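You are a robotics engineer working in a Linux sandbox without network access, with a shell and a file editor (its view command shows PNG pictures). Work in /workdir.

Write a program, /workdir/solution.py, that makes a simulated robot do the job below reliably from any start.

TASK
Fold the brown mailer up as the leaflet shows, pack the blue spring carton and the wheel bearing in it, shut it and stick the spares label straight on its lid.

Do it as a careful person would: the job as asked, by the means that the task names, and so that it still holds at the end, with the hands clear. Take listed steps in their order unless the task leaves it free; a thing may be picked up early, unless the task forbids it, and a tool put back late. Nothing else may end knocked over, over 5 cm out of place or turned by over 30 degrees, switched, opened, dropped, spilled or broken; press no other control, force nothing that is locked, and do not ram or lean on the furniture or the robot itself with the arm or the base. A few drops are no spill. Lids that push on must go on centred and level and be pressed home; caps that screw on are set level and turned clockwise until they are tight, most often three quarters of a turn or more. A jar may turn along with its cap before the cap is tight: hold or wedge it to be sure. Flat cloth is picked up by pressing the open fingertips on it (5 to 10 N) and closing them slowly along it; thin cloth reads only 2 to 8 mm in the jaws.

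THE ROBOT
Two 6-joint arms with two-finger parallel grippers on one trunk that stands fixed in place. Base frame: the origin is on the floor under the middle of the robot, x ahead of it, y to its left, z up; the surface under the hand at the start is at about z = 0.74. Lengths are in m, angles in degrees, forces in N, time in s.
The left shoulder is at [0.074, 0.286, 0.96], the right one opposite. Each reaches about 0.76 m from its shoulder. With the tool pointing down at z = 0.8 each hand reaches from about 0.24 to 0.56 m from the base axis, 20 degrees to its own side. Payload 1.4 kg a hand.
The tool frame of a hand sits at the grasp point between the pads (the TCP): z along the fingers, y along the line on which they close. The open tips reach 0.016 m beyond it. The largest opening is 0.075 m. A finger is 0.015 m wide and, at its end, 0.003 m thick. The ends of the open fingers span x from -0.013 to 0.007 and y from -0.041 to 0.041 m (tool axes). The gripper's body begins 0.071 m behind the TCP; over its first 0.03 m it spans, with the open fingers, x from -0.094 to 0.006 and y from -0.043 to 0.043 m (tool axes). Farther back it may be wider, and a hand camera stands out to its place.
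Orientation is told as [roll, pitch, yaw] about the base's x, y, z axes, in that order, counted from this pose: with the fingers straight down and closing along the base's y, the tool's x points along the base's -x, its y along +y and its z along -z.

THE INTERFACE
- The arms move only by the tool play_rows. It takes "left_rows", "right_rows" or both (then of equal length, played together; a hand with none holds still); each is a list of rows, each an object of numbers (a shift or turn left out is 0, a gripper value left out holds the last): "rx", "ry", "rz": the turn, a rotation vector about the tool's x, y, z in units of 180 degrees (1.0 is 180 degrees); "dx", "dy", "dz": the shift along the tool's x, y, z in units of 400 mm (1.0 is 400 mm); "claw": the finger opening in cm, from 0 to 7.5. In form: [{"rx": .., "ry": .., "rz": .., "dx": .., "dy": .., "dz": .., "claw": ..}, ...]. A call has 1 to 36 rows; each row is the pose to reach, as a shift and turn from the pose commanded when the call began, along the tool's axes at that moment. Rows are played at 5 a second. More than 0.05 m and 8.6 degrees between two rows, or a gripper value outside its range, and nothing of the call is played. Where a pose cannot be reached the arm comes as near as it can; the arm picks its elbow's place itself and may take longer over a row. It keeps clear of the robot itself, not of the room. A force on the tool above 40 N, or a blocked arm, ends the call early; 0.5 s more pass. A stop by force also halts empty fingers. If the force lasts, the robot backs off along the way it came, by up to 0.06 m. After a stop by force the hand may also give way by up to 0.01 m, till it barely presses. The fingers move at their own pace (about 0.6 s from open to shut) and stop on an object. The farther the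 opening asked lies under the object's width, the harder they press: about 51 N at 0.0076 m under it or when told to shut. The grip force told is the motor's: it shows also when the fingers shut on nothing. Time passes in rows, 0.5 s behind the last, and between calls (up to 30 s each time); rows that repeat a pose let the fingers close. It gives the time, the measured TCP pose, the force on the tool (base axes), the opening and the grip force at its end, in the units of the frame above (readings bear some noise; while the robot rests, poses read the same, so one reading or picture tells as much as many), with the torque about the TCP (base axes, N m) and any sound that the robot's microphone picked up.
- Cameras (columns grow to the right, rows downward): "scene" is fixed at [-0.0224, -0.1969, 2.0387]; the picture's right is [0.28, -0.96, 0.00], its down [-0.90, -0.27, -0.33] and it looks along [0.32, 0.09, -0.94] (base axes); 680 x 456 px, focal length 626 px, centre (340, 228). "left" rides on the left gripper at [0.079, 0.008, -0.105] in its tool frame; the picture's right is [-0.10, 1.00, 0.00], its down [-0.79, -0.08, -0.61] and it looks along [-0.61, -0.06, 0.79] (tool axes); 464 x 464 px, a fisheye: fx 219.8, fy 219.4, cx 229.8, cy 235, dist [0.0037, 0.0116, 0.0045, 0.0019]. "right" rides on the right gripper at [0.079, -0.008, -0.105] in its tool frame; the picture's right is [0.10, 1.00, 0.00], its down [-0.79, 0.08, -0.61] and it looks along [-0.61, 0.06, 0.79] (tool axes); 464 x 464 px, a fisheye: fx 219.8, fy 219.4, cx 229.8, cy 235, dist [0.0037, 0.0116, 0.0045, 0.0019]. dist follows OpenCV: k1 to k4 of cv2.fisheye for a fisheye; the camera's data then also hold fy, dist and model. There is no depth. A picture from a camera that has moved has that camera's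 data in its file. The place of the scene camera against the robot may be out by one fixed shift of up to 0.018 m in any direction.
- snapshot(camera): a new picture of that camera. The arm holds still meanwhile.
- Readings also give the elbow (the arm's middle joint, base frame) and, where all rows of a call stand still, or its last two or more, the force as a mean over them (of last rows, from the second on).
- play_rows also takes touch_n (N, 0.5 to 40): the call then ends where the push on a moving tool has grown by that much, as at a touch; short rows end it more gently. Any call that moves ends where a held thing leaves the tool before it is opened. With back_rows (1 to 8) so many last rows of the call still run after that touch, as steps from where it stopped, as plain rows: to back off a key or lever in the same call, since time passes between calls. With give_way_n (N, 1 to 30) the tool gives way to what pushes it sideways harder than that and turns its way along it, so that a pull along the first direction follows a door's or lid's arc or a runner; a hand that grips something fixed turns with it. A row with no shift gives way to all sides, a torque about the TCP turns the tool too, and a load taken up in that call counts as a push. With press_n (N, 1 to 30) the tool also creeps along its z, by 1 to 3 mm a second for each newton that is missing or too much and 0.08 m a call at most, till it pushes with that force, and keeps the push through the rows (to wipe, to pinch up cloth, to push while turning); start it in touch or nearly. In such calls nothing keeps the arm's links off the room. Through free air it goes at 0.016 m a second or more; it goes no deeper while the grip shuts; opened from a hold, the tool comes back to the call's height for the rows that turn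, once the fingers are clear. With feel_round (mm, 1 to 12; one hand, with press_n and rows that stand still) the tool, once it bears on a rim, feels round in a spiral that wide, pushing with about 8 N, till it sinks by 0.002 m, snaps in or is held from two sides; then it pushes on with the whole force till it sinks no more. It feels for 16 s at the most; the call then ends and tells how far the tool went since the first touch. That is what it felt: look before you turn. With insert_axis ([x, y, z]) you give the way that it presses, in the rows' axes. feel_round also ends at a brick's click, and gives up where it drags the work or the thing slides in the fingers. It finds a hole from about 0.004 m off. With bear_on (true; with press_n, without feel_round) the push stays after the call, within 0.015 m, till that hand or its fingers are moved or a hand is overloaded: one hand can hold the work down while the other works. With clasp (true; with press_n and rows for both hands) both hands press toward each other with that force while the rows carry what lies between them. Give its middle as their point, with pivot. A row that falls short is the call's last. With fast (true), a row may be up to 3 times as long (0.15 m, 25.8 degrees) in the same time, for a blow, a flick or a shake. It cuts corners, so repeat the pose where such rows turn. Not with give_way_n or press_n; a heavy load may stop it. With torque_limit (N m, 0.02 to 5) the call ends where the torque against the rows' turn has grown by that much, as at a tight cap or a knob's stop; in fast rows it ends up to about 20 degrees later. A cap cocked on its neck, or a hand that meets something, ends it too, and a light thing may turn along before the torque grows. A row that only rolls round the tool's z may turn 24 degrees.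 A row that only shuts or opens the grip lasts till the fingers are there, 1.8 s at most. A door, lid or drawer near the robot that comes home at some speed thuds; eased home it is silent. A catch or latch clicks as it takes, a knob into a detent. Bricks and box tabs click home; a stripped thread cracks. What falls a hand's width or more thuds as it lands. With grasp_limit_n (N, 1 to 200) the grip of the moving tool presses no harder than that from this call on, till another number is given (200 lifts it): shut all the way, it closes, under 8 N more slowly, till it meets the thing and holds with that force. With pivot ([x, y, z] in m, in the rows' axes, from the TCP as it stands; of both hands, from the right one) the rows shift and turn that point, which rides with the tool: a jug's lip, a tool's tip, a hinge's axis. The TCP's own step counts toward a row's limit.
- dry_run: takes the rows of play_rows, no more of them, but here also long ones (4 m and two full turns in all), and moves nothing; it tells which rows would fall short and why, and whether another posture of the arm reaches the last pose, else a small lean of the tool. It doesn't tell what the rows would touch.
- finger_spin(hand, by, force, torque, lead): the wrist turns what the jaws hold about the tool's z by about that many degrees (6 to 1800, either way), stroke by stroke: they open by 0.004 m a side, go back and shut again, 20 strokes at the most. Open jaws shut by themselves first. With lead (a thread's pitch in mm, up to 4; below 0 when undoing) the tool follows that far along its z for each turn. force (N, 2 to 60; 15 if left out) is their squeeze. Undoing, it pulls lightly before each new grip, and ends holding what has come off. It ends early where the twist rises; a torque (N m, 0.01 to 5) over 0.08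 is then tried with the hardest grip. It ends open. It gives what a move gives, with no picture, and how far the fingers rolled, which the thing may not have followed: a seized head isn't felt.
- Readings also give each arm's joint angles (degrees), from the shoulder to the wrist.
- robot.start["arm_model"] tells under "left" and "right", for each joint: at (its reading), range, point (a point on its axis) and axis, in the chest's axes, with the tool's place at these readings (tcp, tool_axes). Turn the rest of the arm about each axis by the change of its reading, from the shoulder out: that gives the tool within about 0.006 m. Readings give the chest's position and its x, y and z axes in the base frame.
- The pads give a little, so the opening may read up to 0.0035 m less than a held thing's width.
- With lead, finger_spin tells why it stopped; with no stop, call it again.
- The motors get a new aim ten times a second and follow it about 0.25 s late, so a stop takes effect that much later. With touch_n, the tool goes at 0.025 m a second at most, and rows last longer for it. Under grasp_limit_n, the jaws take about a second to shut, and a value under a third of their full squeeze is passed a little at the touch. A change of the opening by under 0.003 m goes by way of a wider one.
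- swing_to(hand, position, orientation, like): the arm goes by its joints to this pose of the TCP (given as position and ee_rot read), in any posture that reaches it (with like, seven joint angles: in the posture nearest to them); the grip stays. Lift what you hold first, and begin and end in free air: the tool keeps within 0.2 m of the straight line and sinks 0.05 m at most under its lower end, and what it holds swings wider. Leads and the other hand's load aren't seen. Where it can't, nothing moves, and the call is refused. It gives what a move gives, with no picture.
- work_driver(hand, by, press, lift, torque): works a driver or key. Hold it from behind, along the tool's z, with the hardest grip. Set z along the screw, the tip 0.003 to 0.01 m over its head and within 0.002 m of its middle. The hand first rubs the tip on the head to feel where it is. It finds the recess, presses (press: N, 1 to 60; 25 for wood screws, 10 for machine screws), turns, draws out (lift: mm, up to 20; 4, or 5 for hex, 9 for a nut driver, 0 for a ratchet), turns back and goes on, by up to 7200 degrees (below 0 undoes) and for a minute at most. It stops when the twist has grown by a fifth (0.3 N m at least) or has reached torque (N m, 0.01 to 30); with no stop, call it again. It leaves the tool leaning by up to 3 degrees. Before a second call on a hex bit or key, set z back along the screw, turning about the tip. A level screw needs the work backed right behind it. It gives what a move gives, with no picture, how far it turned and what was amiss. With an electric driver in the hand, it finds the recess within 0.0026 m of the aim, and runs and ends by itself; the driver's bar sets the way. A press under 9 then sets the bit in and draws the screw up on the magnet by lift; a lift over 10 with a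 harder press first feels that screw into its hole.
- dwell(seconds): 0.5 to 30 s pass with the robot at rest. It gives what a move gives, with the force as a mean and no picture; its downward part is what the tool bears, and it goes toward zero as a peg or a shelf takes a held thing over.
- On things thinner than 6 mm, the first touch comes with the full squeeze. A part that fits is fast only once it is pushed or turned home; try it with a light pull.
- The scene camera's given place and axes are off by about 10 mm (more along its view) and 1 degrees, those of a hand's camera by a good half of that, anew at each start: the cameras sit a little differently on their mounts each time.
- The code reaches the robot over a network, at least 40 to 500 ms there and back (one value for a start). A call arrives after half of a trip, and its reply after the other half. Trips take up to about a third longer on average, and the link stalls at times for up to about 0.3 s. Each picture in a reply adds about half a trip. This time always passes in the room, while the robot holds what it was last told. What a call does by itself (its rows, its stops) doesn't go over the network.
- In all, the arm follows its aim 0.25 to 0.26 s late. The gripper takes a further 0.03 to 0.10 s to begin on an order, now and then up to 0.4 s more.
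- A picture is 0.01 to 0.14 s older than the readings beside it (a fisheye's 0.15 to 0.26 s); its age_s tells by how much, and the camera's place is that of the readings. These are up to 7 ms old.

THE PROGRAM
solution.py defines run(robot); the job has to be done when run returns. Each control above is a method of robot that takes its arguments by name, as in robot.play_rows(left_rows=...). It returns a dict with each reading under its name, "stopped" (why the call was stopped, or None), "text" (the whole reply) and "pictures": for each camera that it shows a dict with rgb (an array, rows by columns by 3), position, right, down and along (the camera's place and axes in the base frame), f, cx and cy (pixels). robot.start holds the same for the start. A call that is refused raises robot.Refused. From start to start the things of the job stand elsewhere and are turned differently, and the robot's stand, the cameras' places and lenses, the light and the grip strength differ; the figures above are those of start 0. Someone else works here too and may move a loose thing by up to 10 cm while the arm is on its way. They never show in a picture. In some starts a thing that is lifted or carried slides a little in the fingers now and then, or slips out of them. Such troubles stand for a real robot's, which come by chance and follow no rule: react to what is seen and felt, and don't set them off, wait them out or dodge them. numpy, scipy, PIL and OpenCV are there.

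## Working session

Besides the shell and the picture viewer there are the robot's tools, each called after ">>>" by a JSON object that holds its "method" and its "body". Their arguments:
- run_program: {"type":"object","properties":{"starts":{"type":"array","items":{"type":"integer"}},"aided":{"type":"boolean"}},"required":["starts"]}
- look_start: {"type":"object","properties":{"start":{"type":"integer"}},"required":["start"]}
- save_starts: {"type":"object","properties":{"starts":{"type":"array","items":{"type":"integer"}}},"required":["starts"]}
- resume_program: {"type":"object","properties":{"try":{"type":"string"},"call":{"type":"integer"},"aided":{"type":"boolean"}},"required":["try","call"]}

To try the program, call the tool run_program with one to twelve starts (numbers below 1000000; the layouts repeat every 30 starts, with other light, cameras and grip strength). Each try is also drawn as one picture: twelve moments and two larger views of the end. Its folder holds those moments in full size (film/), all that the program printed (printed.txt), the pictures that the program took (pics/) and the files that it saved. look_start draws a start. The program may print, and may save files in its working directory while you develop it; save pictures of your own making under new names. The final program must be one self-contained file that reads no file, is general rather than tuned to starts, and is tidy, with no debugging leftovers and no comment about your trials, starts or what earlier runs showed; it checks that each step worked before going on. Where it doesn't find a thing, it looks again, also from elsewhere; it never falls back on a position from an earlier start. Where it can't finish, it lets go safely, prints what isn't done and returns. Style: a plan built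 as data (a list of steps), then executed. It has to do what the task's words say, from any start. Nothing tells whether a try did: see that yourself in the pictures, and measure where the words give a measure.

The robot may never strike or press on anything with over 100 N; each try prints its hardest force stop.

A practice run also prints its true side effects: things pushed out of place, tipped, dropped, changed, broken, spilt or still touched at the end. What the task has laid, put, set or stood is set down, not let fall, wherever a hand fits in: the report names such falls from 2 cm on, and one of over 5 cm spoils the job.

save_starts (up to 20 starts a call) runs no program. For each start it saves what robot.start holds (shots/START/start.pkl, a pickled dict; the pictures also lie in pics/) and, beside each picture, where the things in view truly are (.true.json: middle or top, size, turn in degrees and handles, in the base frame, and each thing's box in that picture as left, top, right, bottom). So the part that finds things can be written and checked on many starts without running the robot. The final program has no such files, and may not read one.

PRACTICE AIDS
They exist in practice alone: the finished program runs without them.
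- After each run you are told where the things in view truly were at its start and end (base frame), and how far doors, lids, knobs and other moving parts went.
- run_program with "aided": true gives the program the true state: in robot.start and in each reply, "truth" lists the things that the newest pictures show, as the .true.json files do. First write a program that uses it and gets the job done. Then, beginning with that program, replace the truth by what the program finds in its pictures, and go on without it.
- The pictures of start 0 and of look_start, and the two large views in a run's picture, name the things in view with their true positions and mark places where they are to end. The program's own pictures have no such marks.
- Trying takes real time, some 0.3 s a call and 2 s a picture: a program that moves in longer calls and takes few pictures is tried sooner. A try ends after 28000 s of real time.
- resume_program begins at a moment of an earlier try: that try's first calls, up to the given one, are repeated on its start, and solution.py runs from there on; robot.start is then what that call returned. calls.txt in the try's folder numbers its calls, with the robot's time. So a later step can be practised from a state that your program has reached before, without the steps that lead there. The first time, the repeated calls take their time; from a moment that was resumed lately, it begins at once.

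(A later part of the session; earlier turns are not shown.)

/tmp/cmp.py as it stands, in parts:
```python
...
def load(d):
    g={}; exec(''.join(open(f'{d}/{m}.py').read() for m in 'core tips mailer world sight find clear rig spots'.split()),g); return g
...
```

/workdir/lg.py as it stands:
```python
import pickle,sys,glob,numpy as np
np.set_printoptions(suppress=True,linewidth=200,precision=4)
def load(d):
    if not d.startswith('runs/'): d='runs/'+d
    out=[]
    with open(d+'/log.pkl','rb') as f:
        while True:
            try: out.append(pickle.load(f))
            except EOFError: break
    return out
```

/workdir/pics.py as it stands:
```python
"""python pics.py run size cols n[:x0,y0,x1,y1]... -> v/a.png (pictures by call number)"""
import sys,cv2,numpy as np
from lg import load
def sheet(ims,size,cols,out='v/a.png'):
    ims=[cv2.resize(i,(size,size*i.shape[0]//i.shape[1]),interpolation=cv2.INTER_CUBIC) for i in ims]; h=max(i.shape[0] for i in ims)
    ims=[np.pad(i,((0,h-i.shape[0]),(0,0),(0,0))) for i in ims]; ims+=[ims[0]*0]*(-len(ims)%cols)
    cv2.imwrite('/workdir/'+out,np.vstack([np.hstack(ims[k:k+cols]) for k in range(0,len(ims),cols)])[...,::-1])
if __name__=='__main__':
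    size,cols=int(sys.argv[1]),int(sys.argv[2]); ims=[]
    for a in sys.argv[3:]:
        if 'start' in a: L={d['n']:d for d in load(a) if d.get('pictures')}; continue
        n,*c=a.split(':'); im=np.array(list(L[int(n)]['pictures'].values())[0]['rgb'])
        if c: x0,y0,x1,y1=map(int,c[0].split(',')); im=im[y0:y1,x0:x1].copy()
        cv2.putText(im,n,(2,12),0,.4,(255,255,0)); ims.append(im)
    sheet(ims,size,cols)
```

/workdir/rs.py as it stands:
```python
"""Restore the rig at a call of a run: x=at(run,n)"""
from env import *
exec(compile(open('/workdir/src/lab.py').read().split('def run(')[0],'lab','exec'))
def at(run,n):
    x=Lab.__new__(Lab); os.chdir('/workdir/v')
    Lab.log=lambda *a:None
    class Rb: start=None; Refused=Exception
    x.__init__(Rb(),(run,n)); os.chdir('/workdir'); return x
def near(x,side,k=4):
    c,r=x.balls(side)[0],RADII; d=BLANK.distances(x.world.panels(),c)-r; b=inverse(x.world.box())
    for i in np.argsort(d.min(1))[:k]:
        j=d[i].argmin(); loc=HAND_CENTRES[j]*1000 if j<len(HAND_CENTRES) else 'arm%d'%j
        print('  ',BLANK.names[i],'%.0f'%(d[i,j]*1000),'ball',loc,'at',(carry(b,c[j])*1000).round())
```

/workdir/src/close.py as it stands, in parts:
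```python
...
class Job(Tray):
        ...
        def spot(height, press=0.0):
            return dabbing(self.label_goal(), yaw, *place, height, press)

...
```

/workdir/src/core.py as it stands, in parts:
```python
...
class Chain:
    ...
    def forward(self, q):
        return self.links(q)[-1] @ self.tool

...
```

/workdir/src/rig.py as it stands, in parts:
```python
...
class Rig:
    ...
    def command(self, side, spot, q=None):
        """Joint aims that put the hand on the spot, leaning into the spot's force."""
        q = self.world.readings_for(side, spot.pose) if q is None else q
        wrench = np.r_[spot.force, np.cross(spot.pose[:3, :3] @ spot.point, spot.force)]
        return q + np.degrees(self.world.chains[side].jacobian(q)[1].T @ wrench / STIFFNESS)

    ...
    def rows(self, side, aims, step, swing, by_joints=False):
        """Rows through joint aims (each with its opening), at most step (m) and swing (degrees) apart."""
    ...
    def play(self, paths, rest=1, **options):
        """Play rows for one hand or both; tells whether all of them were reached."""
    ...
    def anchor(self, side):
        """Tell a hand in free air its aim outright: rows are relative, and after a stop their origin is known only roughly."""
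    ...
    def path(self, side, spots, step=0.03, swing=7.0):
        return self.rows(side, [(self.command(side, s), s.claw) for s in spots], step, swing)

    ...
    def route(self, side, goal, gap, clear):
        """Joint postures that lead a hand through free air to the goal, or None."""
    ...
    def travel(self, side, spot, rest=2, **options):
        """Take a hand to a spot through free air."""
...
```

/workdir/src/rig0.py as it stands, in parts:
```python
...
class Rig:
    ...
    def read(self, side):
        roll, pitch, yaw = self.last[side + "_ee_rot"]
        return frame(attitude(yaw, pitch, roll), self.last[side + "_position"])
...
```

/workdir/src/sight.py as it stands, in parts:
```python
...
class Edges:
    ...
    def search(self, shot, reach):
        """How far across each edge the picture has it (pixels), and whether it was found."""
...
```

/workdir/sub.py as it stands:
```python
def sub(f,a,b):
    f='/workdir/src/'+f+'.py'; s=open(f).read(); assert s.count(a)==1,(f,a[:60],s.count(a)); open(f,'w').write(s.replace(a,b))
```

```bash
cd /workdir && python - <<'E'
from sub import sub
sub('rig','''        gap = max(self.gap(side), spot.claw or 0)
        for clear in (0.03, 0.014, 0.005):
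            legs = self.route(side, self.command(side, spot), gap, clear)
            if legs:
                return self.play({side: self.rows(side, [(q, spot.claw) for q in legs], 0.04, 8.0, True)}, rest, **options)
        return False
''','''        self.anchor(side)
        gap = max(self.gap(side), spot.claw or 0)
        for clear in (0.03, 0.014, 0.005):
            legs = self.route(side, self.command(side, spot), gap, clear)
            if legs:
                arrived = self.play({side: self.rows(side, [(q, spot.claw) for q in legs], 0.04, 8.0, True)}, rest)
                self.anchor(side)
                return arrived
        return False
''')
sub('rig','def travel(self, side, spot, rest=2, **options):','def travel(self, side, spot, rest=2):')
sub('rig','''        pose = self.world.chains[side].forward(self.aim[side])
        angles =''','''        if side not in self.adrift:
            return
        pose = self.world.chains[side].forward(self.aim[side])
        angles =''')
sub('rig','''Tell a hand in free air its aim outright: rows are relative, and after a stop their origin is known only roughly.''','''After a stop, tell a hand in free air its aim outright, as the pose that its rows count from is then known only roughly.''')
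E
grep -n "travel(" src/{rig,moves,opening,job,close,push}.py | cut -c1-140; awk '$1>=384 && $1<=470' runs/073_start342/notes.txt | cut -c1-150
```

```text
src/rig.py:239:    def travel(self, side, spot, rest=2):
src/moves.py:127:            if self.travel(side, spot, rest):
src/opening.py:33:                if self.travel(side, lookout(side, *place)):
src/opening.py:216:        arrived = self.travel("left", Spot(pose @ grip))
384 look r 90 0.99 1 [0 0 0] dbox -10 1 0.8
385 trace R[3 80 204]g56/0F[-2 4 1]
386 trace R[1 78 205]g56/0F[-1 2 0]
387 trace R[1 76 201]g56/0F[-2 6 2]
388 trace R[0 48 194]g56/0F[-1 4 2] l=8 tf=62
389 trace R[0 29 178]g56/0F[-1 4 3] bw=87 l=13 tf=77 liw=99
390 trace R[0 9 158]g56/0F[0 2 4] bw=91 l=18 tf=91
391 look r 99 0.97 5 [0 2 0] dbox -12 1 0.5
393 look l 49 0.98 2 [0 -2 0] dbox -11 0 0.3
394 prop_ba L[12 128 29]g74/0F[0 -1 2] liw=97
395 trace L[10 119 20]g74/0F[1 6 -2]
396 trace L[10 119 19]g74/0F[0 2 0]
397 trace L[10 119 19]g74/0F[-1 -2 2]
398 trace L[6 119 8]g74/0F[-1 1 9]
399 trace R[0 -9 135]g45/1F[1 -3 3] l=29 tf=93
400 look r 74 0.97 3 [0 -1 0] dbox -10 0 0.3
401 trace R[1 -20 115]g45/2F[-1 1 4] l=43 tf=97 liw=99
402 look r 75 0.96 1 [-1 -1 0] dbox -9 -1 0.3
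403 trace R[1 -12 109]g42/2F[1 -5 4] tf=115
404 trace R[1 -14 108]g44/0F[-1 -1 4] tf=112
405 look r 83 0.99 1 [-1 -1 0] dbox -8 -2 0.7
406 trace R[-1 -18 99]g44/1F[-2 0 3] l=51 tf=115
407 trace R[0 -19 97]g44/1F[-3 1 2]
408 look r 101 0.99 2 [0 0 0] dbox -8 -1 0.5
409 trace R[1 -21 92]g44/1F[-2 0 2] l=56
410 trace R[1 -22 89]g44/2F[-2 -1 3] l=58
411 look r 110 0.99 1 [0 1 0] dbox -9 -1 0.2
412 trace R[1 -23 84]g44/2F[0 -2 2] l=61
413 trace R[1 -24 82]g44/1F[-1 -2 2] l=63
414 look r 95 0.99 1 [0 0 0] dbox -9 -1 0.2
415 trace R[1 -25 79]g44/1F[-1 -2 3] l=65
416 trace R[2 -25 78]g44/1F[-1 -2 3]
417 look r 83 0.99 3 [0 0 0] dbox -10 -1 0.3
418 trace R[2 -27 78]g44/0F[-1 -1 2]
419 trace R[2 -27 76]g44/0F[0 -2 3] l=66
420 look r 80 0.99 2 [0 0 0] dbox -10 -1 0.7
421 trace R[2 -27 76]g45/1F[-1 -2 0]
422 trace R[2 -27 77]g44/1F[0 -2 3]
423 look r 79 0.99 3 [0 0 0] dbox -10 -1 0.6
424 trace R[2 -27 77]g44/1F[0 -3 2]
425 trace R[2 -27 76]g45/1F[-1 -1 2]
426 look r 80 0.99 3 [0 0 0] dbox -10 -1 0.7
427 trace R[2 -27 76]g45/2F[0 -3 0]
428 trace R[2 -27 76]g45/1F[0 -2 3]
429 look r 81 0.99 3 [0 0 0] dbox -10 -1 0.6
430 trace R[2 -27 76]g45/2F[-1 -2 1]
431 trace R[2 -27 76]g44/1F[0 -1 2]
432 look r 78 0.99 2 [0 0 0] dbox -10 -1 0.7
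433 trace R[2 -26 76]g45/1F[-1 -2 1]
434 trace R[2 -27 76]g45/1F[-1 -1 3]
435 look r 80 0.99 3 [0 0 0] dbox -10 -1 0.6
436 trace R[2 -27 77]g44/2F[0 -3 0]
437 trace R[2 -27 76]g45/1F[0 -2 3]
438 look r 81 0.99 3 [0 0 0] dbox -10 -1 0.7
438 ## t968 Trouble while trying to shut the lid: the tuck flap doesn't curl in
439 back_of R[25 -49 119]g44/0F[-1 1 1] l=49 tf=78 liw=97 box 433 26 -84
441 back_of L[-20 110 55]g74/0F[1 1 0] l=39 tf=52 box 426 27 -80
443 look s 140 0.99 10 dbox -10 1 0.6
443 see feeder s [-5. 4.] 2
443 see leaflet s (0.70 0.15 -1)
443 ## t982 shut the lid
444 look s 142 0.99 0 dbox -10 1 0.6
446 look l 55 0.95 4 [-1 1 0] dbox -10 1 0.6 tf-6
447 prop_ba L[10 131 28]g74/0F[0 0 0] tf=63
448 trace L[8 118 20]g74/0F[1 4 -2]
449 trace L[9 118 20]g74/0F[-1 -2 1]
450 trace L[11 118 16]g74/0F[-1 -3 1]
451 trace L[8 117 7]g74/0F[-1 -2 8]
453 look r 74 0.99 6 [0 1 0] dbox -9 1 -0.1
454 trace R[4 -29 151]g70/0F[0 0 0] tf=69
455 trace R[2 -27 146]g70/0F[1 -2 1]
456 trace R[1 -25 142]g70/0F[0 0 1]
457 trace R[1 -34 112]g70/0F[0 0 1] l=49 tf=76
458 trace R[0 -36 91]g70/0F[0 1 2] l=57 tf=81
459 trace R[0 -32 85]g70/1F[1 -1 2] l=60 tf=85
460 look r 89 0.98 2 [0 1 0] dbox -10 1 0.2
461 trace R[2 -37 82]g58/1F[-1 2 1] l=63 tf=91
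462 look r 83 0.99 2 [0 0 0] dbox -10 1 0.6
463 trace R[2 -28 94]g54/0F[0 -4 0] l=54 tf=100
464 look r 91 0.99 1 [-1 -1 0] dbox -9 -0 0.3
465 trace R[1 -18 95]g47/1F[1 -5 1] l=53 tf=115
466 trace R[1 -18 92]g47/1F[-1 0 1] l=55
467 look r 109 0.99 1 [-1 -1 0] dbox -8 -1 0.0
468 trace R[1 -22 85]g47/0F[-1 0 0] l=60
469 trace R[1 -23 83]g47/1F[-1 -1 2]
470 look r 98 0.99 1 [0 0 0] dbox -9 -1 0.2
```

```bash
cd /workdir && python pics.py 464 3 073_start342 391 402 411 417 426 443; python - <<'E'
from rs import *
for r in load('073_start342'):
    if r['n'] in (360,384,391,402,411,417,426,443,460,470): print(r['n'],{''.join(w[0] for w in t['name'].split()[2:]):round(t['now']) for t in r['truth'] if 'now' in t})
E
awk '$1>=338 && $1<=384' runs/073_start342/notes.txt | cut -c1-130
```

```text
360 {'tf': 52, 'llw': 101, 'l': 1, 'lwt': 82, 'liw': 97, 'low': 90, 'lfe': 90, 'rlw': 0, 'bw': 86, 'fw': 86, 'rwt': 82}
384 {'tf': 51, 'l': 1, 'rlw': 101, 'llw': 101, 'bw': 86, 'rwt': 82, 'lwt': 82, 'rbe': 90, 'riw': 98, 'row': 90, 'liw': 97}
391 {'tf': 91, 'l': 18, 'rlw': 101, 'llw': 101, 'rwt': 82, 'lwt': 82, 'bw': 91, 'fw': 86, 'riw': 98, 'row': 90, 'rfe': 90}
402 {'tf': 97, 'l': 43, 'bw': 91, 'rlw': 101, 'llw': 101, 'fw': 86, 'rwt': 82, 'lwt': 82, 'riw': 98, 'rfe': 90, 'row': 90}
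411 {'tf': 116, 'l': 58, 'bw': 91, 'fw': 86, 'rlw': 101, 'llw': 101, 'rwt': 82, 'rfe': 90, 'riw': 98, 'lwt': 82, 'row': 90}
417 {'tf': 116, 'l': 65, 'fw': 86, 'bw': 91, 'rlw': 101, 'rwt': 82, 'llw': 101, 'rfe': 90, 'riw': 98, 'lwt': 82, 'row': 90}
426 {'tf': 115, 'l': 66, 'fw': 86, 'bw': 91, 'rlw': 101, 'rwt': 82, 'llw': 101, 'rfe': 90, 'riw': 98, 'row': 90, 'lwt': 82}
443 {'lwt': 82, 'llw': 101, 'low': 90, 'lfe': 90, 'liw': 97}
460 {'tf': 85, 'l': 60, 'bw': 91, 'fw': 86, 'rlw': 100, 'llw': 100, 'rwt': 82, 'rfe': 90, 'lwt': 82, 'riw': 98, 'row': 90, 'lfe': 90, 'liw': 97}
470 {'tf': 116, 'l': 61, 'bw': 91, 'fw': 86, 'rlw': 100, 'llw': 100, 'rwt': 82, 'rfe': 90, 'riw': 98, 'lwt': 82, 'row': 90, 'lfe': 90, 'liw': 97}
338 take_ha R[52 50 198]g2/54F[1 1 5]
339 hold_do R[52 49 198]g2/54F[-1 2 6]
340 look s 155 0.99 0 dbox -11 1 0.7
340 chose wing_way (0 0.45 55 -95 120 180) 18 tuck flap
342 look l 120 0.98 2 [-1 0 0] dbox -10 1 0.7
343 sweep L[-122 66 128]g0/42F[0 3 0] llw=2
344 sweep L[-65 26 134]g0/42F[0 3 -1] l=2 llw=119
345 sweep L[-52 49 132]g0/42F[-1 -1 -1] l=-0 tf=34 llw=160
346 trace L[-52 50 132]g0/41F[-2 -2 0]
347 trace L[-48 54 131]g0/42F[-4 -4 1] llw=164 box 435 29 -89
348 trace L[-44 54 129]g0/42F[-1 -2 2] llw=168
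349 dwell
350 sweep L[-100 21 134]g0/41F[1 -2 0] llw=101
351 sweep L[-116 5 182]g0/42F[0 0 0]
352 look l 148 0.96 4 [-2 -7 1] dbox -9 1 1.0
352 ## t815 bend the tuck flap
354 bend_fl R[50 52 166]g2/54F[1 -2 6] l=-2 tf=99 liw=99 box 433 26 -86 tilt5
355 bend_fl R[52 19 185]g2/54F[-1 1 5] l=8 tf=56
356 hold_do R[49 35 192]g2/54F[1 -2 0] l=1 tf=55 box 432 28 -87
357 let_go R[51 -6 225]g56/0F[-1 1 0] tf=52
358 look r 154 0.89 1 [0 2 0] dbox -9 1 0.7
358 ## t828 fold the lid's right wing in
361 look l 127 0.92 1 [-1 2 -1] dbox -11 0 0.6
362 seize L[-50 37 198]g50/0F[0 -1 0] liw=97
363 seize L[-51 38 197]g2/54F[0 -1 0]
364 take_ha L[-51 37 195]g2/55F[0 0 4]
365 hold_do L[-51 36 195]g2/54F[2 2 4]
366 look s 128 0.99 0 dbox -10 0 0.6
366 chose wing_way (-20 0.3 68 -95 120 180) 17 tuck flap
368 look r 80 0.98 3 [0 0 0] dbox -10 0 0.5
369 sweep R[121 75 124]g0/42F[1 2 -1] liw=99
370 sweep R[66 29 127]g0/42F[3 0 -5] rlw=120 box 430 29 -88
371 sweep R[53 54 125]g0/42F[2 -3 1] rlw=167 box 433 29 -86
372 trace R[52 54 126]g0/42F[2 -2 0]
373 trace R[51 56 125]g0/41F[4 -4 1] l=-0 tf=53
374 trace R[47 56 124]g0/42F[3 -3 1]
375 dwell
376 sweep R[101 25 130]g0/41F[0 -2 1] rlw=101
377 sweep R[117 9 173]g0/41F[-1 2 -1] liw=97
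378 look r 107 0.91 1 [2 -5 0] dbox -10 0 0.4
378 ## t885 shut the lid
379 hold_do L[-50 36 197]g2/54F[0 0 0] bw=85 tf=52
380 let_go L[-51 -5 235]g56/0F[0 1 -1]
382 look s 169 0.99 1 dbox -10 1 0.7
384 look r 90 0.99 1 [0 0 0] dbox -10 1 0.8
```

View /workdir/v/a.png

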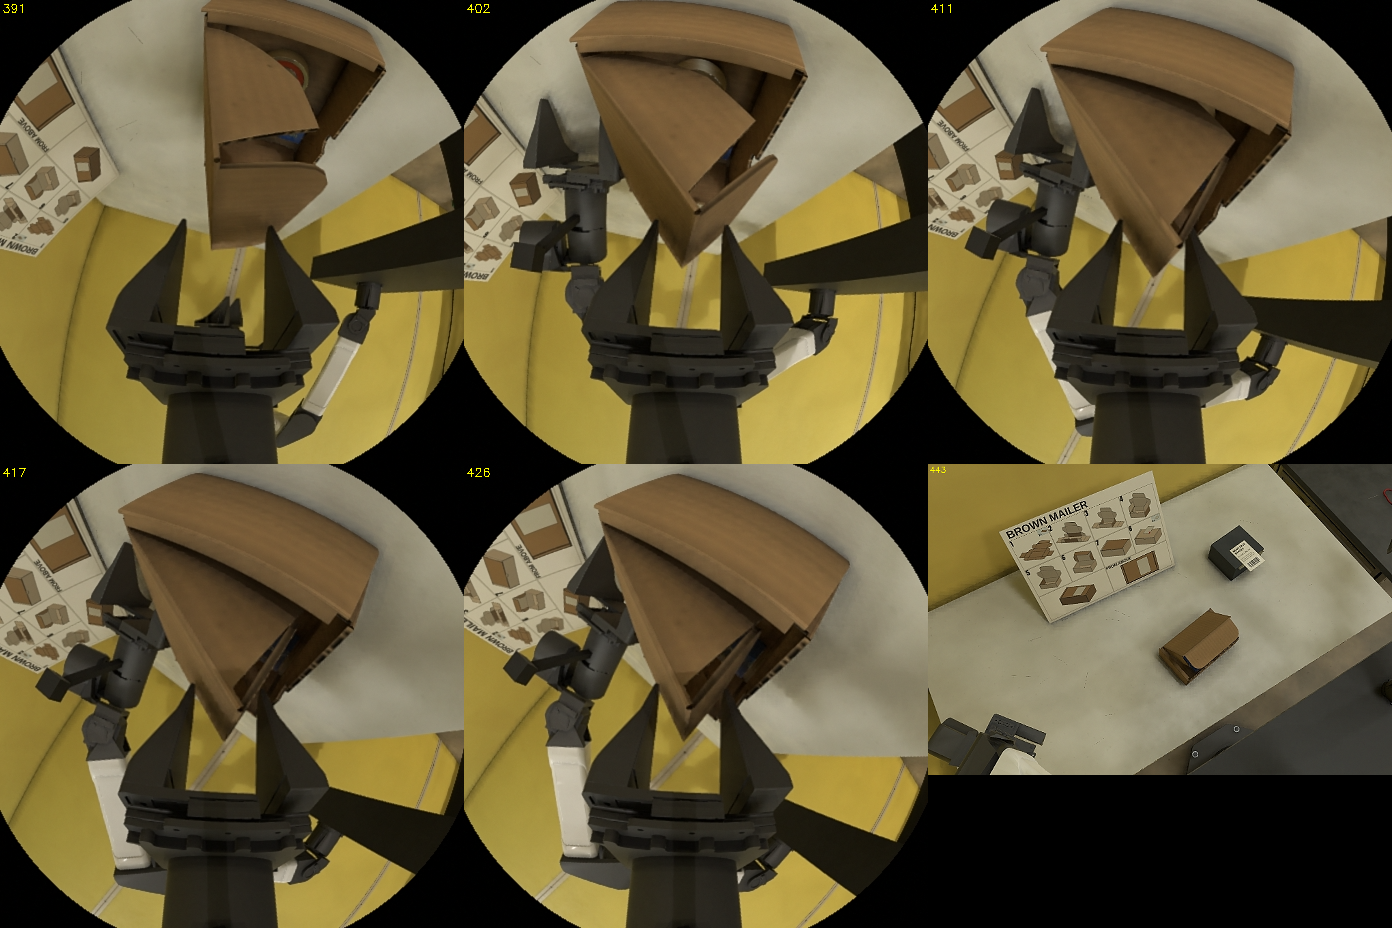

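```bash
cd /workdir && cat > v/t80.py <<'E'
import sys,glob,re,os
for d in sorted(glob.glob('runs/%s_start*'%sys.argv[1])):
    if not os.path.isdir(d): continue
    t=open(d+'/notes.txt').read().splitlines(); k=[i for i,l in enumerate(t) if '## t' in l and l.endswith(' shut the lid')]
    if not k: continue
    l_=tf=0; o=[]; last=''
    for l in t[k[0]+1:]:
        if '##' in l: break
        m=re.search(r' l=(-?\d+)',l); l_=int(m.group(1)) if m else l_
        m=re.search(r' tf=(-?\d+)',l); tf=int(m.group(1)) if m else tf
        m=re.search(r' (trace|press_l) R\[\S+ (\S+) (\d+)\]g(\d+)/\d+F\[\S+ (\S+) (\S+)\]',l)
        if m: last=m.groups()
        if ' look r' in l and l_>45 and l_<85: o.append('%d/%d(z%s F%s)'%(l_,tf,last[2],last[5]))
        if m and l_>60 and int(last[3])>47 and l_<91: o.append('>%d/%d'%(l_,tf))
    print(d[5:],*o[:12])
E
python v/t80.py "07[23]"; sed -n '/^def lid_corner/,/^def backing/p' src/spots.py
```

```text
072_start300 47/116(z102 F5) 55/116(z92 F5) 60/116(z84 F3) 63/116(z80 F4) 68/116(z74 F3) >82/95 >84/95 >84/94 >90/90
072_start301 48/114(z105 F3) 52/116(z97 F2) 57/116(z90 F2) 63/116(z81 F2) 66/116(z76 F2) 72/116(z68 F3) >89/91 >90/89 >90/89 >90/89 >90/89 >90/89
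072_start303 49/115(z104 F3) 54/115(z96 F2) 61/115(z88 F2) 66/115(z80 F1) 69/115(z75 F2) >86/92 >88/91 >88/91
072_start305 52/88(z109 F3) 55/108(z98 F4) 61/116(z92 F2) 66/116(z85 F2) 69/116(z81 F2) >66/100 >66/100 >79/97 >85/93
072_start306 46/92(z115 F4) 50/111(z103 F3) 55/111(z97 F2) 63/111(z86 F2) 66/111(z81 F1) 70/111(z74 F1) >82/96 >82/96 >84/96 >89/91
072_start310 48/116(z105 F4) 52/116(z98 F3) 60/116(z88 F2) 64/116(z81 F1) 66/116(z77 F2) 69/116(z73 F3) >85/93 >88/91 >88/91 >90/90
072_start313 48/91(z110 F3) 48/106(z103 F4) 56/108(z96 F2) 65/108(z83 F1) 70/108(z76 F2) >72/100 >79/97 >86/92
072_start315 46/94(z114 F4) 48/111(z104 F3) 54/111(z96 F3) 59/111(z88 F2) 65/112(z81 F1) 67/112(z76 F2) >83/95 >86/93 >86/93
072_start317 48/94(z113 F3) 50/111(z103 F4) 56/114(z95 F2) 63/116(z87 F2) 68/116(z80 F1) >71/100 >81/96 >85/93
072_start323 49/90(z110 F3) 50/114(z102 F3) 55/114(z95 F2) 60/116(z87 F1) 61/113(z85 F2) 68/116(z74 F2) 73/116(z66 F4) >81/96 >83/96 >83/95 >90/90
072_start324 46/93(z113 F3) 49/110(z103 F3) 53/110(z99 F2) 60/110(z89 F2) 67/110(z79 F1) >71/100 >74/100 >81/96 >90/90
073_start332 50/111(z102 F3) 56/116(z93 F2) 59/116(z88 F2) 65/116(z80 F2) 68/116(z74 F3) >77/98 >79/98 >83/95 >89/90
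073_start338 46/115(z105 F3) 51/115(z98 F3) 59/115(z88 F2) 64/115(z80 F1) 69/115(z74 F3) >83/94 >83/94 >85/94 >90/90 >90/90 >90/90
073_start339 46/98(z113 F4) 48/116(z104 F5) 56/116(z94 F3) 59/112(z92 F1) 66/115(z80 F1) 69/115(z74 F2) >85/93 >87/92 >87/92 >90/89 >90/89 >90/89
073_start341 50/86(z112 F3) 52/108(z103 F4) 58/110(z95 F3) 65/115(z85 F2) 69/115(z80 F1) >69/101 >80/97 >84/94
073_start342 51/115(z97 F2) 58/115(z89 F3) 63/115(z82 F2) 65/115(z78 F3) 66/115(z76 F3) 66/115(z77 F3) 66/115(z76 F2) 66/115(z76 F3) 66/115(z76 F2) 66/115(z76 F3) 66/115(z76 F3)
073_start344 48/112(z104 F3) 51/115(z99 F2) 56/115(z91 F2) 62/115(z83 F2) 64/115(z79 F2) 67/115(z75 F3) >84/94 >86/92 >86/92 >88/92
073_start346 49/115(z103 F4) 54/115(z95 F3) 60/115(z88 F2) 64/115(z80 F2) 70/115(z74 F2) >80/96 >83/95 >83/95 >90/90
073_start349 53/116(z97 F4) 61/116(z86 F3) 66/116(z79 F2) 69/116(z75 F2) >82/95 >85/94 >85/94 >89/90
073_start350 46/94(z115 F4) 49/112(z104 F4) 54/114(z98 F2) 60/114(z88 F2) 63/114(z83 F1) 68/114(z78 F2) >82/95 >84/95 >84/94 >89/90
073_start352 46/92(z113 F5) 48/112(z104 F4) 54/114(z96 F3) 58/115(z88 F2) 62/115(z81 F1) 66/115(z76 F2) >83/94 >83/94 >85/94
def lid_corner(wall, lid):
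    """The tuck flap's crease as u + iz (mm), and the way in which the lid runs to it."""
    up, along = np.exp(1j * np.radians([wall, wall + lid]))
    return 1.5j + 59.2 * up + 109.3 * along, along


def straddling(box, stance, wall, lid, flap, gap=TUCK_GAP, axis=None, off=0.0, rest=0.0):
    """The front fingertip on the outside of the tuck flap, pushing as its crease and the lid's need it.

    Unless the fingers' angle is given (as axis, 90 being upright), the back fingertip lies on the lid.
    The farther down the lid rests by itself (rest), the weaker is its spring.
    """
    corner, along = lid_corner(wall, lid)
    cos, sin = cos_sin(flap)
    over = along * complex(cos, sin)
    deeper = np.clip(rest / 2.5, 0, 14) * np.interp(flap, (90, 110), (1, 0.2))
    depth, gap = TUCK_DEPTH + deeper, gap + deeper
    tip = corner + over * (depth - 1j * (1.5 + off))
    if axis is None:
        axis = wall + lid - 90 + np.degrees(np.arcsin((((tip - corner) / along).imag + 1.5) / gap))
    tip -= 3j * over * max(np.cos(np.radians(wall + lid + flap - axis)), 0)
    across = 2.9 * max(flap - settled(FLAP_BEND), 0) / depth
    spring = (150 + 0.4 * lid) * np.clip((lid - rest) / (9 + 0.77 * max(rest, 0)), 0, 1)
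    drag = (spring - across * (depth + 109.3 * cos)) / (109.3 * sin)
    push = over * complex(drag, across) * (off == 0)
    return Site(box, stance).spot(tip.real, tip.imag, 90 - axis, -1, gap, (push.real, push.imag), gap,
                                  dict(zip(LID_PANELS, (wall, lid, flap))), LID_PANELS[1:])


def on_lid(box, stance, lid, axis, gap, height=0.0, press=0.0):
    """The back fingertip on the lid, whose flap is in the mailer."""
    cos, sin = cos_sin(lid)
    u, z = (-70 * sin + (1.5 + height) * cos, 60.7 + 70 * cos + (1.5 + height) * sin)
    return Site(box, stance).spot(u, z, 90 - axis, 1, gap, (-press * cos, -press * sin), gap,
                                  dict(zip(LID_PANELS, (90, lid, np.interp(lid, (70, 90), (100, 88))))), LID_PANELS[1:])


def backing(box, stance, off=0.0, height=0.0, press=0.0):
```

```bash
cd /workdir; ls; wc -l src/*.py; cat src/tips.py
```

```text
__pycache__
e1.py
e10.py
e2.py
e3.py
e4.py
e5.py
e6.py
e7.py
e8.py
e9.py
env.py
fake.py
fr.py
geo.py
hist.py
lg.py
mk.sh
mont.py
notes.txt
off.py
old
ov.py
pics
pics.py
rs.py
runs
shots
sm.sh
solution.py
src
start0
sub.py
t_a.py
t_b.py
t_c.py
t_c0.py
t_cal.py
t_cal2.py
t_d.py
t_ekf.py
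t_hand.py
t_kp.py
t_lay.py
t_rect.py
t_tip.py
t_ws.py
v
    65 src/clear.py
   369 src/close.py
   236 src/core.py
    64 src/exp.py
    91 src/find.py
    54 src/flat0.py
   290 src/job.py
   162 src/lab.py
   112 src/mailer.py
     4 src/main.py
   336 src/moves.py
   203 src/moves0.py
   321 src/opening.py
    93 src/plan.py
   177 src/push.py
     1 src/res.py
   264 src/rig.py
    50 src/rig0.py
   167 src/sight.py
   293 src/spots.py
    46 src/tips.py
   165 src/world.py
    51 src/x0.py
    28 src/x1.py
    15 src/x10.py
    40 src/x11.py
    63 src/x12.py
    70 src/x13.py
    64 src/x14.py
    51 src/x15.py
    21 src/x16.py
    33 src/x17.py
    28 src/x2.py
    54 src/x3.py
    74 src/x4.py
    41 src/x5.py
    63 src/x6.py
    23 src/x7.py
    24 src/x8.py
    30 src/x9.py
    39 src/y1.py
     3 src/y2.py
     6 src/y3.py
     6 src/y4.py
    11 src/z1.py
     5 src/z2.py
    17 src/z3.py
    17 src/z4.py
    10 src/z5.py
    11 src/z6.py
     7 src/z7.py
     6 src/z8.py
    18 src/z9.py
  4492 total


# Outlines of the two open fingertips in the left hand's picture, in pixels from each tip's end.
TIP_OUTLINES = ([(5.0, 30.0), (4.8, 14.0), (1.8, 0.6), (-1.8, 0.0), (-18.8, 28.0)],
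                [(19.5, 27.5), (1.8, 0.0), (-1.9, 0.7), (-2.3, 16.0), (-0.8, 30.0)])
TIP_CORNER = np.array([0.0059, 0.0392, 0.016])


def sample(image, pixels):
    return cv2.remap(image, pixels[..., 0].astype("f4"), pixels[..., 1].astype("f4"),
                     cv2.INTER_LINEAR, borderMode=cv2.BORDER_REPLICATE)


def find_tip(shade, outline, guess):
    """Pixel of a dark fingertip's end near the guess, and how well its outline stands out."""
    points, normals = [], []
    for a, b in zip(outline[:-1], outline[1:]):
        length = np.linalg.norm(b - a)
        count = int(length) if length > 5 else 14
        points += [a + (b - a) * (k + 0.5) / count for k in range(count)]
        normals += [np.array([a[1] - b[1], b[0] - a[0]]) / length] * count
    points, normals = np.array(points), np.array(normals)
    normals *= np.sign(((points - [0, 20]) * normals).sum(1).mean())
    best = np.asarray(guess, float)
    for reach, step in ((26, 1.0), (1.5, 0.15)):
        ticks = np.arange(-reach, reach + step / 2, step)
        shifts = best + np.stack(np.meshgrid(ticks, ticks), -1).reshape(-1, 2)
        at = shifts[:, None] + points
        inner, outer = sample(shade, at - 0.8 * normals), sample(shade, at + 0.8 * normals)
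        score = (np.clip(outer - inner, -0.2, None) / (outer + inner + 10)).mean(1) if step == 1 else (outer - inner).mean(1)
        if step == 1:
            quality = score.max()
        best = shifts[score.argmax()]
    return best, quality


def find_tips(view, mount, side):
    """Pixels of the two open fingertips; the first is the one on the tool's -y."""
    shade = cv2.GaussianBlur(view.rgb[..., :2].astype("f4").mean(-1), (0, 0), 0.6)
    outlines = [np.array(o) for o in TIP_OUTLINES]
    if side == "right":
        outlines = [o * [-1, 1] for o in outlines[::-1]]
    corners = np.array([TIP_CORNER * [1, -1, 1], TIP_CORNER])
    guesses = view.pixels(carry(inverse(mount), corners))
    found = [find_tip(shade, o, g) for o, g in zip(outlines, guesses)]
    return np.array([f[0] for f in found]), min(f[1] for f in found), corners
```

```bash
cd /workdir; cat src/world.py; cat v/t76.py; cat mk.sh; cat src/main.py
```

```text
# --------------------------------------------------- what is known, and how well

STIFFNESS = np.array([80.0, 80.0, 80.0, 10.0, 10.0, 10.0])
OFFSET, SAG, BASE, MOUNT, DRIFT = slice(0, 6), slice(6, 12), slice(12, 18), slice(18, 24), slice(24, 30)
ARM_SPREAD = np.r_[[2.0] * 6, 0.01, 0.05, 0.1, 0.3, 0.4, 0.01, [0.002] * 3, [0.004] * 3,
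                   [0.004] * 3, [0.008] * 3, [0.0008] * 3, [0.004] * 3]
ARM_SAG = np.array([0.0, 0.0, 0.0, 0.4, 0.0, 0.0])
PART = {"left": np.arange(0, 30), "right": np.arange(30, 60), "scene": np.arange(60, 66),
        "box": np.arange(66, 72), "folds": np.arange(72, 72 + len(BLANK.names))}


def twist(before, after):
    """The small motion from one frame to another, as shift and turn about the origin."""
    spin = after[:3, :3] @ before[:3, :3].T - np.eye(3)
    w = np.array([spin[2, 1] - spin[1, 2], spin[0, 2] - spin[2, 0], spin[1, 0] - spin[0, 1]]) / 2
    return np.r_[after[:3, 3] - before[:3, 3] - np.cross(w, before[:3, 3]), w]


class World:
    """One Kalman filter over the arms' errors, the cameras' places and the mailer's shape."""

    def __init__(self, start):
        self.chains = {s: Chain(start, s) for s in SIDES}
        self.mounts = {s: inverse(tool_reading(start, s)) @ View(start["pictures"][s]).pose for s in SIDES}
        self.last_seen = {s: self.chains[s].at.copy() for s in SIDES}
        spread = np.r_[ARM_SPREAD, ARM_SPREAD, [0.012] * 3, [0.02] * 3, [1e-4] * 6, [0.1] * len(BLANK.names)]
        self.x = np.zeros(len(spread))
        self.cov, self.locked = np.diag(spread ** 2), set()
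        for side in SIDES:
            self.x[PART[side][SAG]] = ARM_SAG

    def box(self, x=None):
        v = (self.x if x is None else x)[PART["box"]]
        return frame(turn(UP, v[5]) @ turn((0, 1, 0), v[4]) @ turn((1, 0, 0), v[3]), v[:3] + TABLE * UP)

    def panels(self, x=None):
        return BLANK.frames(self.box(x), (self.x if x is None else x)[PART["folds"]])

    def supposing(self, box, folds):
        angles = [folds.get(name, angle) for name, angle in zip(BLANK.names, self.x[PART["folds"]])]
        return BLANK.frames(self.box() if box is None else box, angles)

    def fold(self, name):
        return self.x[PART["folds"][BLANK.index[name]]]

    def forget(self, entries, values, spreads):
        self.x[entries] = values
        self.cov[entries, :] = self.cov[:, entries] = 0.0
        self.cov[entries, entries] = np.square(spreads)

    def put_box(self, x, y, yaw, shift=0.005, spin=2.0):
        self.forget(PART["box"], (x, y, 0, 0, 0, yaw), (shift, shift, 0.0007, 0.3, 0.3, spin))

    def loosen_box(self, shift, spin):
        """Allow for the mailer having slid by about so much."""
        entries = PART["box"][[0, 1, 5]]
        self.cov[entries, entries] += np.square((shift, shift, spin))

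    def loosen_folds(self, bend):
        """Allow for the lid and the raised panels having bent by about so much, unless they are locked."""
        entries = PART["folds"][[name == "lid" or abs(self.fold(name)) > 3 and name not in self.locked for name in BLANK.names]]
        self.cov[entries, entries] += bend ** 2

    def loosened(self, shift, spin, bend, side=None):
        """A twin that is less sure of the mailer, and of one arm's place in its present posture."""
        twin = copy(self)
        twin.cov = self.cov.copy()
        twin.loosen_box(shift, spin)
        twin.loosen_folds(bend)
        if side in SIDES:
            twin.cov[PART[side][DRIFT], PART[side][DRIFT]] += np.square(4 * ARM_SPREAD[DRIFT])
        return twin

    def moved(self, box):
        """The state with the mailer at another place."""
        x = self.x.copy()
        x[PART["box"][[0, 1, 5]]] += (*(box - self.box())[:2, 3], wrap(heading(box) - heading(self.box())))
        return x

    def put_fold(self, name, angle, spread):
        self.forget(PART["folds"][[BLANK.index[name]]], angle, spread)

    def joint_error(self, side, q, v):
        return v[OFFSET] + v[SAG] * self.chains[side].weight_torque(q)

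    def nearness(self, side, q):
        return 0.9 * np.exp(-np.square(q - self.last_seen[side]).sum() / (2 * 25.0 ** 2))

    def true_tool(self, side, q, x=None, fresh=False):
        """Where the tool truly is at these joint readings."""
        v = (self.x if x is None else x)[PART[side]]
        drift = v[DRIFT] * (1.0 if fresh else self.nearness(side, q))
        return nudge(v[BASE]) @ self.chains[side].forward(q + self.joint_error(side, q, v)) @ nudge(drift)

    def readings_for(self, side, goal):
        """Joint readings at which the tool truly is at the goal."""
        chain, v = self.chains[side], self.x[PART[side]]
        goal = inverse(nudge(v[BASE])) @ goal
        q = chain.solve(goal) - v[OFFSET]
        exact = chain.solve(goal @ inverse(nudge(v[DRIFT] * self.nearness(side, q))))
        return exact - self.joint_error(side, exact - self.joint_error(side, q, v), v)

    def mount(self, side, x):
        v = x[PART[side]][MOUNT]
        return frame(None, v[:3]) @ self.mounts[side] @ nudge(np.r_[0, 0, 0, v[3:]])

    def camera(self, shot, x=None):
        x = self.x if x is None else x
        if shot.camera == "scene":
            return shot.given @ nudge(x[PART["scene"]])
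        return self.true_tool(shot.camera, shot.joints, x, True) @ self.mount(shot.camera, x)

    def arrive(self, shot):
        """Let the part of an arm's error that belongs to one posture fade with the way since."""
        if shot.camera in SIDES:
            keep, entries = self.nearness(shot.camera, shot.joints), PART[shot.camera][DRIFT]
            self.x[entries] *= keep
            self.cov[entries, :] *= keep
            self.cov[:, entries] *= keep
            self.cov[entries, entries] += (1 - keep ** 2) * ARM_SPREAD[DRIFT] ** 2
            self.last_seen[shot.camera] = shot.joints

    def twists(self, shot, x):
        """For each panel, how it moves against the camera with each entry of the state."""
        out = np.zeros((len(BLANK.names), 6, len(x)))
        camera, box, panels = self.camera(shot, x), self.box(x), self.panels(x)
        for k in np.r_[PART[shot.camera], PART["box"]]:
            y = x.copy()
            y[k] += 1e-5
            moved = twist(box, self.box(y)) if k in PART["box"] else -twist(camera, self.camera(shot, y))
            out[:, :, k] = moved / 1e-5
        for k in range(1, len(panels)):
            axis = panels[k][:3, :3] @ BLANK.axes[k] * np.radians(1)
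            out[BLANK.moved_by[:, k], :, PART["folds"][k]] = np.r_[
                np.cross(carry(panels[k], BLANK.pivots[k]), axis), axis]
        return out

    def posterior(self, jac, weights):
        return np.linalg.solve(np.eye(len(self.x)) + self.cov @ (jac.T * weights) @ jac, self.cov)

    def absorb(self, x, cov):
        self.x, self.cov = x, (cov + cov.T) / 2

    def see_fingertips(self, shot):
        """Fix a hand camera's place on its mount from the open fingertips in its picture."""
        side = shot.camera
        found, quality, corners = find_tips(shot, self.mount(side, self.x), side)
        if quality < 0.1:
            return False

        def expected(x):
            return shot.pixels(carry(inverse(self.mount(side, x)), corners)).ravel()

        x = self.x.copy()
        for _ in range(3):
            jac = np.zeros((4, len(x)))
            for k in PART[side][MOUNT]:
                jac[:, k] = (expected(x + 1e-5 * np.eye(len(x))[k]) - expected(x)) / 1e-5
            weights = np.full(4, 0.3 ** -2)
            cov = self.posterior(jac, weights)
            x = self.x + cov @ (jac.T * weights) @ (found.ravel() - expected(x) + jac @ (x - self.x))
        self.absorb(x, cov)
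        return True
import sys,glob,pickle; sys.path.insert(0,'/workdir')
from rs import *
def starts():
    for d in sorted(glob.glob('shots/*/start.pkl')): yield d.split('/')[1],pickle.load(open(d,'rb'))
    seen=set()
    for d in sorted(glob.glob('runs/0[67]*_start*/log.pkl')):
        k=d.split('start')[1].split('/')[0]
        if k in seen or os.path.exists('shots/%s'%k): continue
        s=pickle.load(open(d,'rb'))
        if s.get('t',1)==0 and 'arm_model' in s: seen.add(k); yield 'r'+k,s
if __name__=='__main__':
  rows=[]
  for k,s in starts():
    w=World(s)
    for side in SIDES:
        sh=Shot(s['pictures'][side],side,w); m=w.mount(side,w.x)
        f,q,c=find_tips(sh,m,side); g=sh.pixels(carry(inverse(m),c)); d=f-g
        rows.append((k,side,q,*d.ravel()))
  A=np.array([r[2:] for r in rows]); print(len(A))
  dd=A[:,3:5]-A[:,1:3]
  print('shift pct',np.percentile(np.abs(A[:,1:]),(50,90,99,100),axis=0).round(1)); print('diff pct',np.percentile(np.abs(dd),(50,90,98,100),axis=0).round(1))
  for r,e in zip(rows,dd):
    if np.abs(e).max()>3.5 or r[2]<0.16 or np.abs(r[3:]).max()>17: print(r[0],r[1],np.round(r[2:],2))
MODS="core tips mailer world sight find clear rig spots push moves opening job close plan lab"
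cd /workdir; for m in $MODS "$@"; do cat src/$m.py; done > solution.py; python -m py_compile solution.py


def run(robot):
    execute(Job(robot), PLAN)
```

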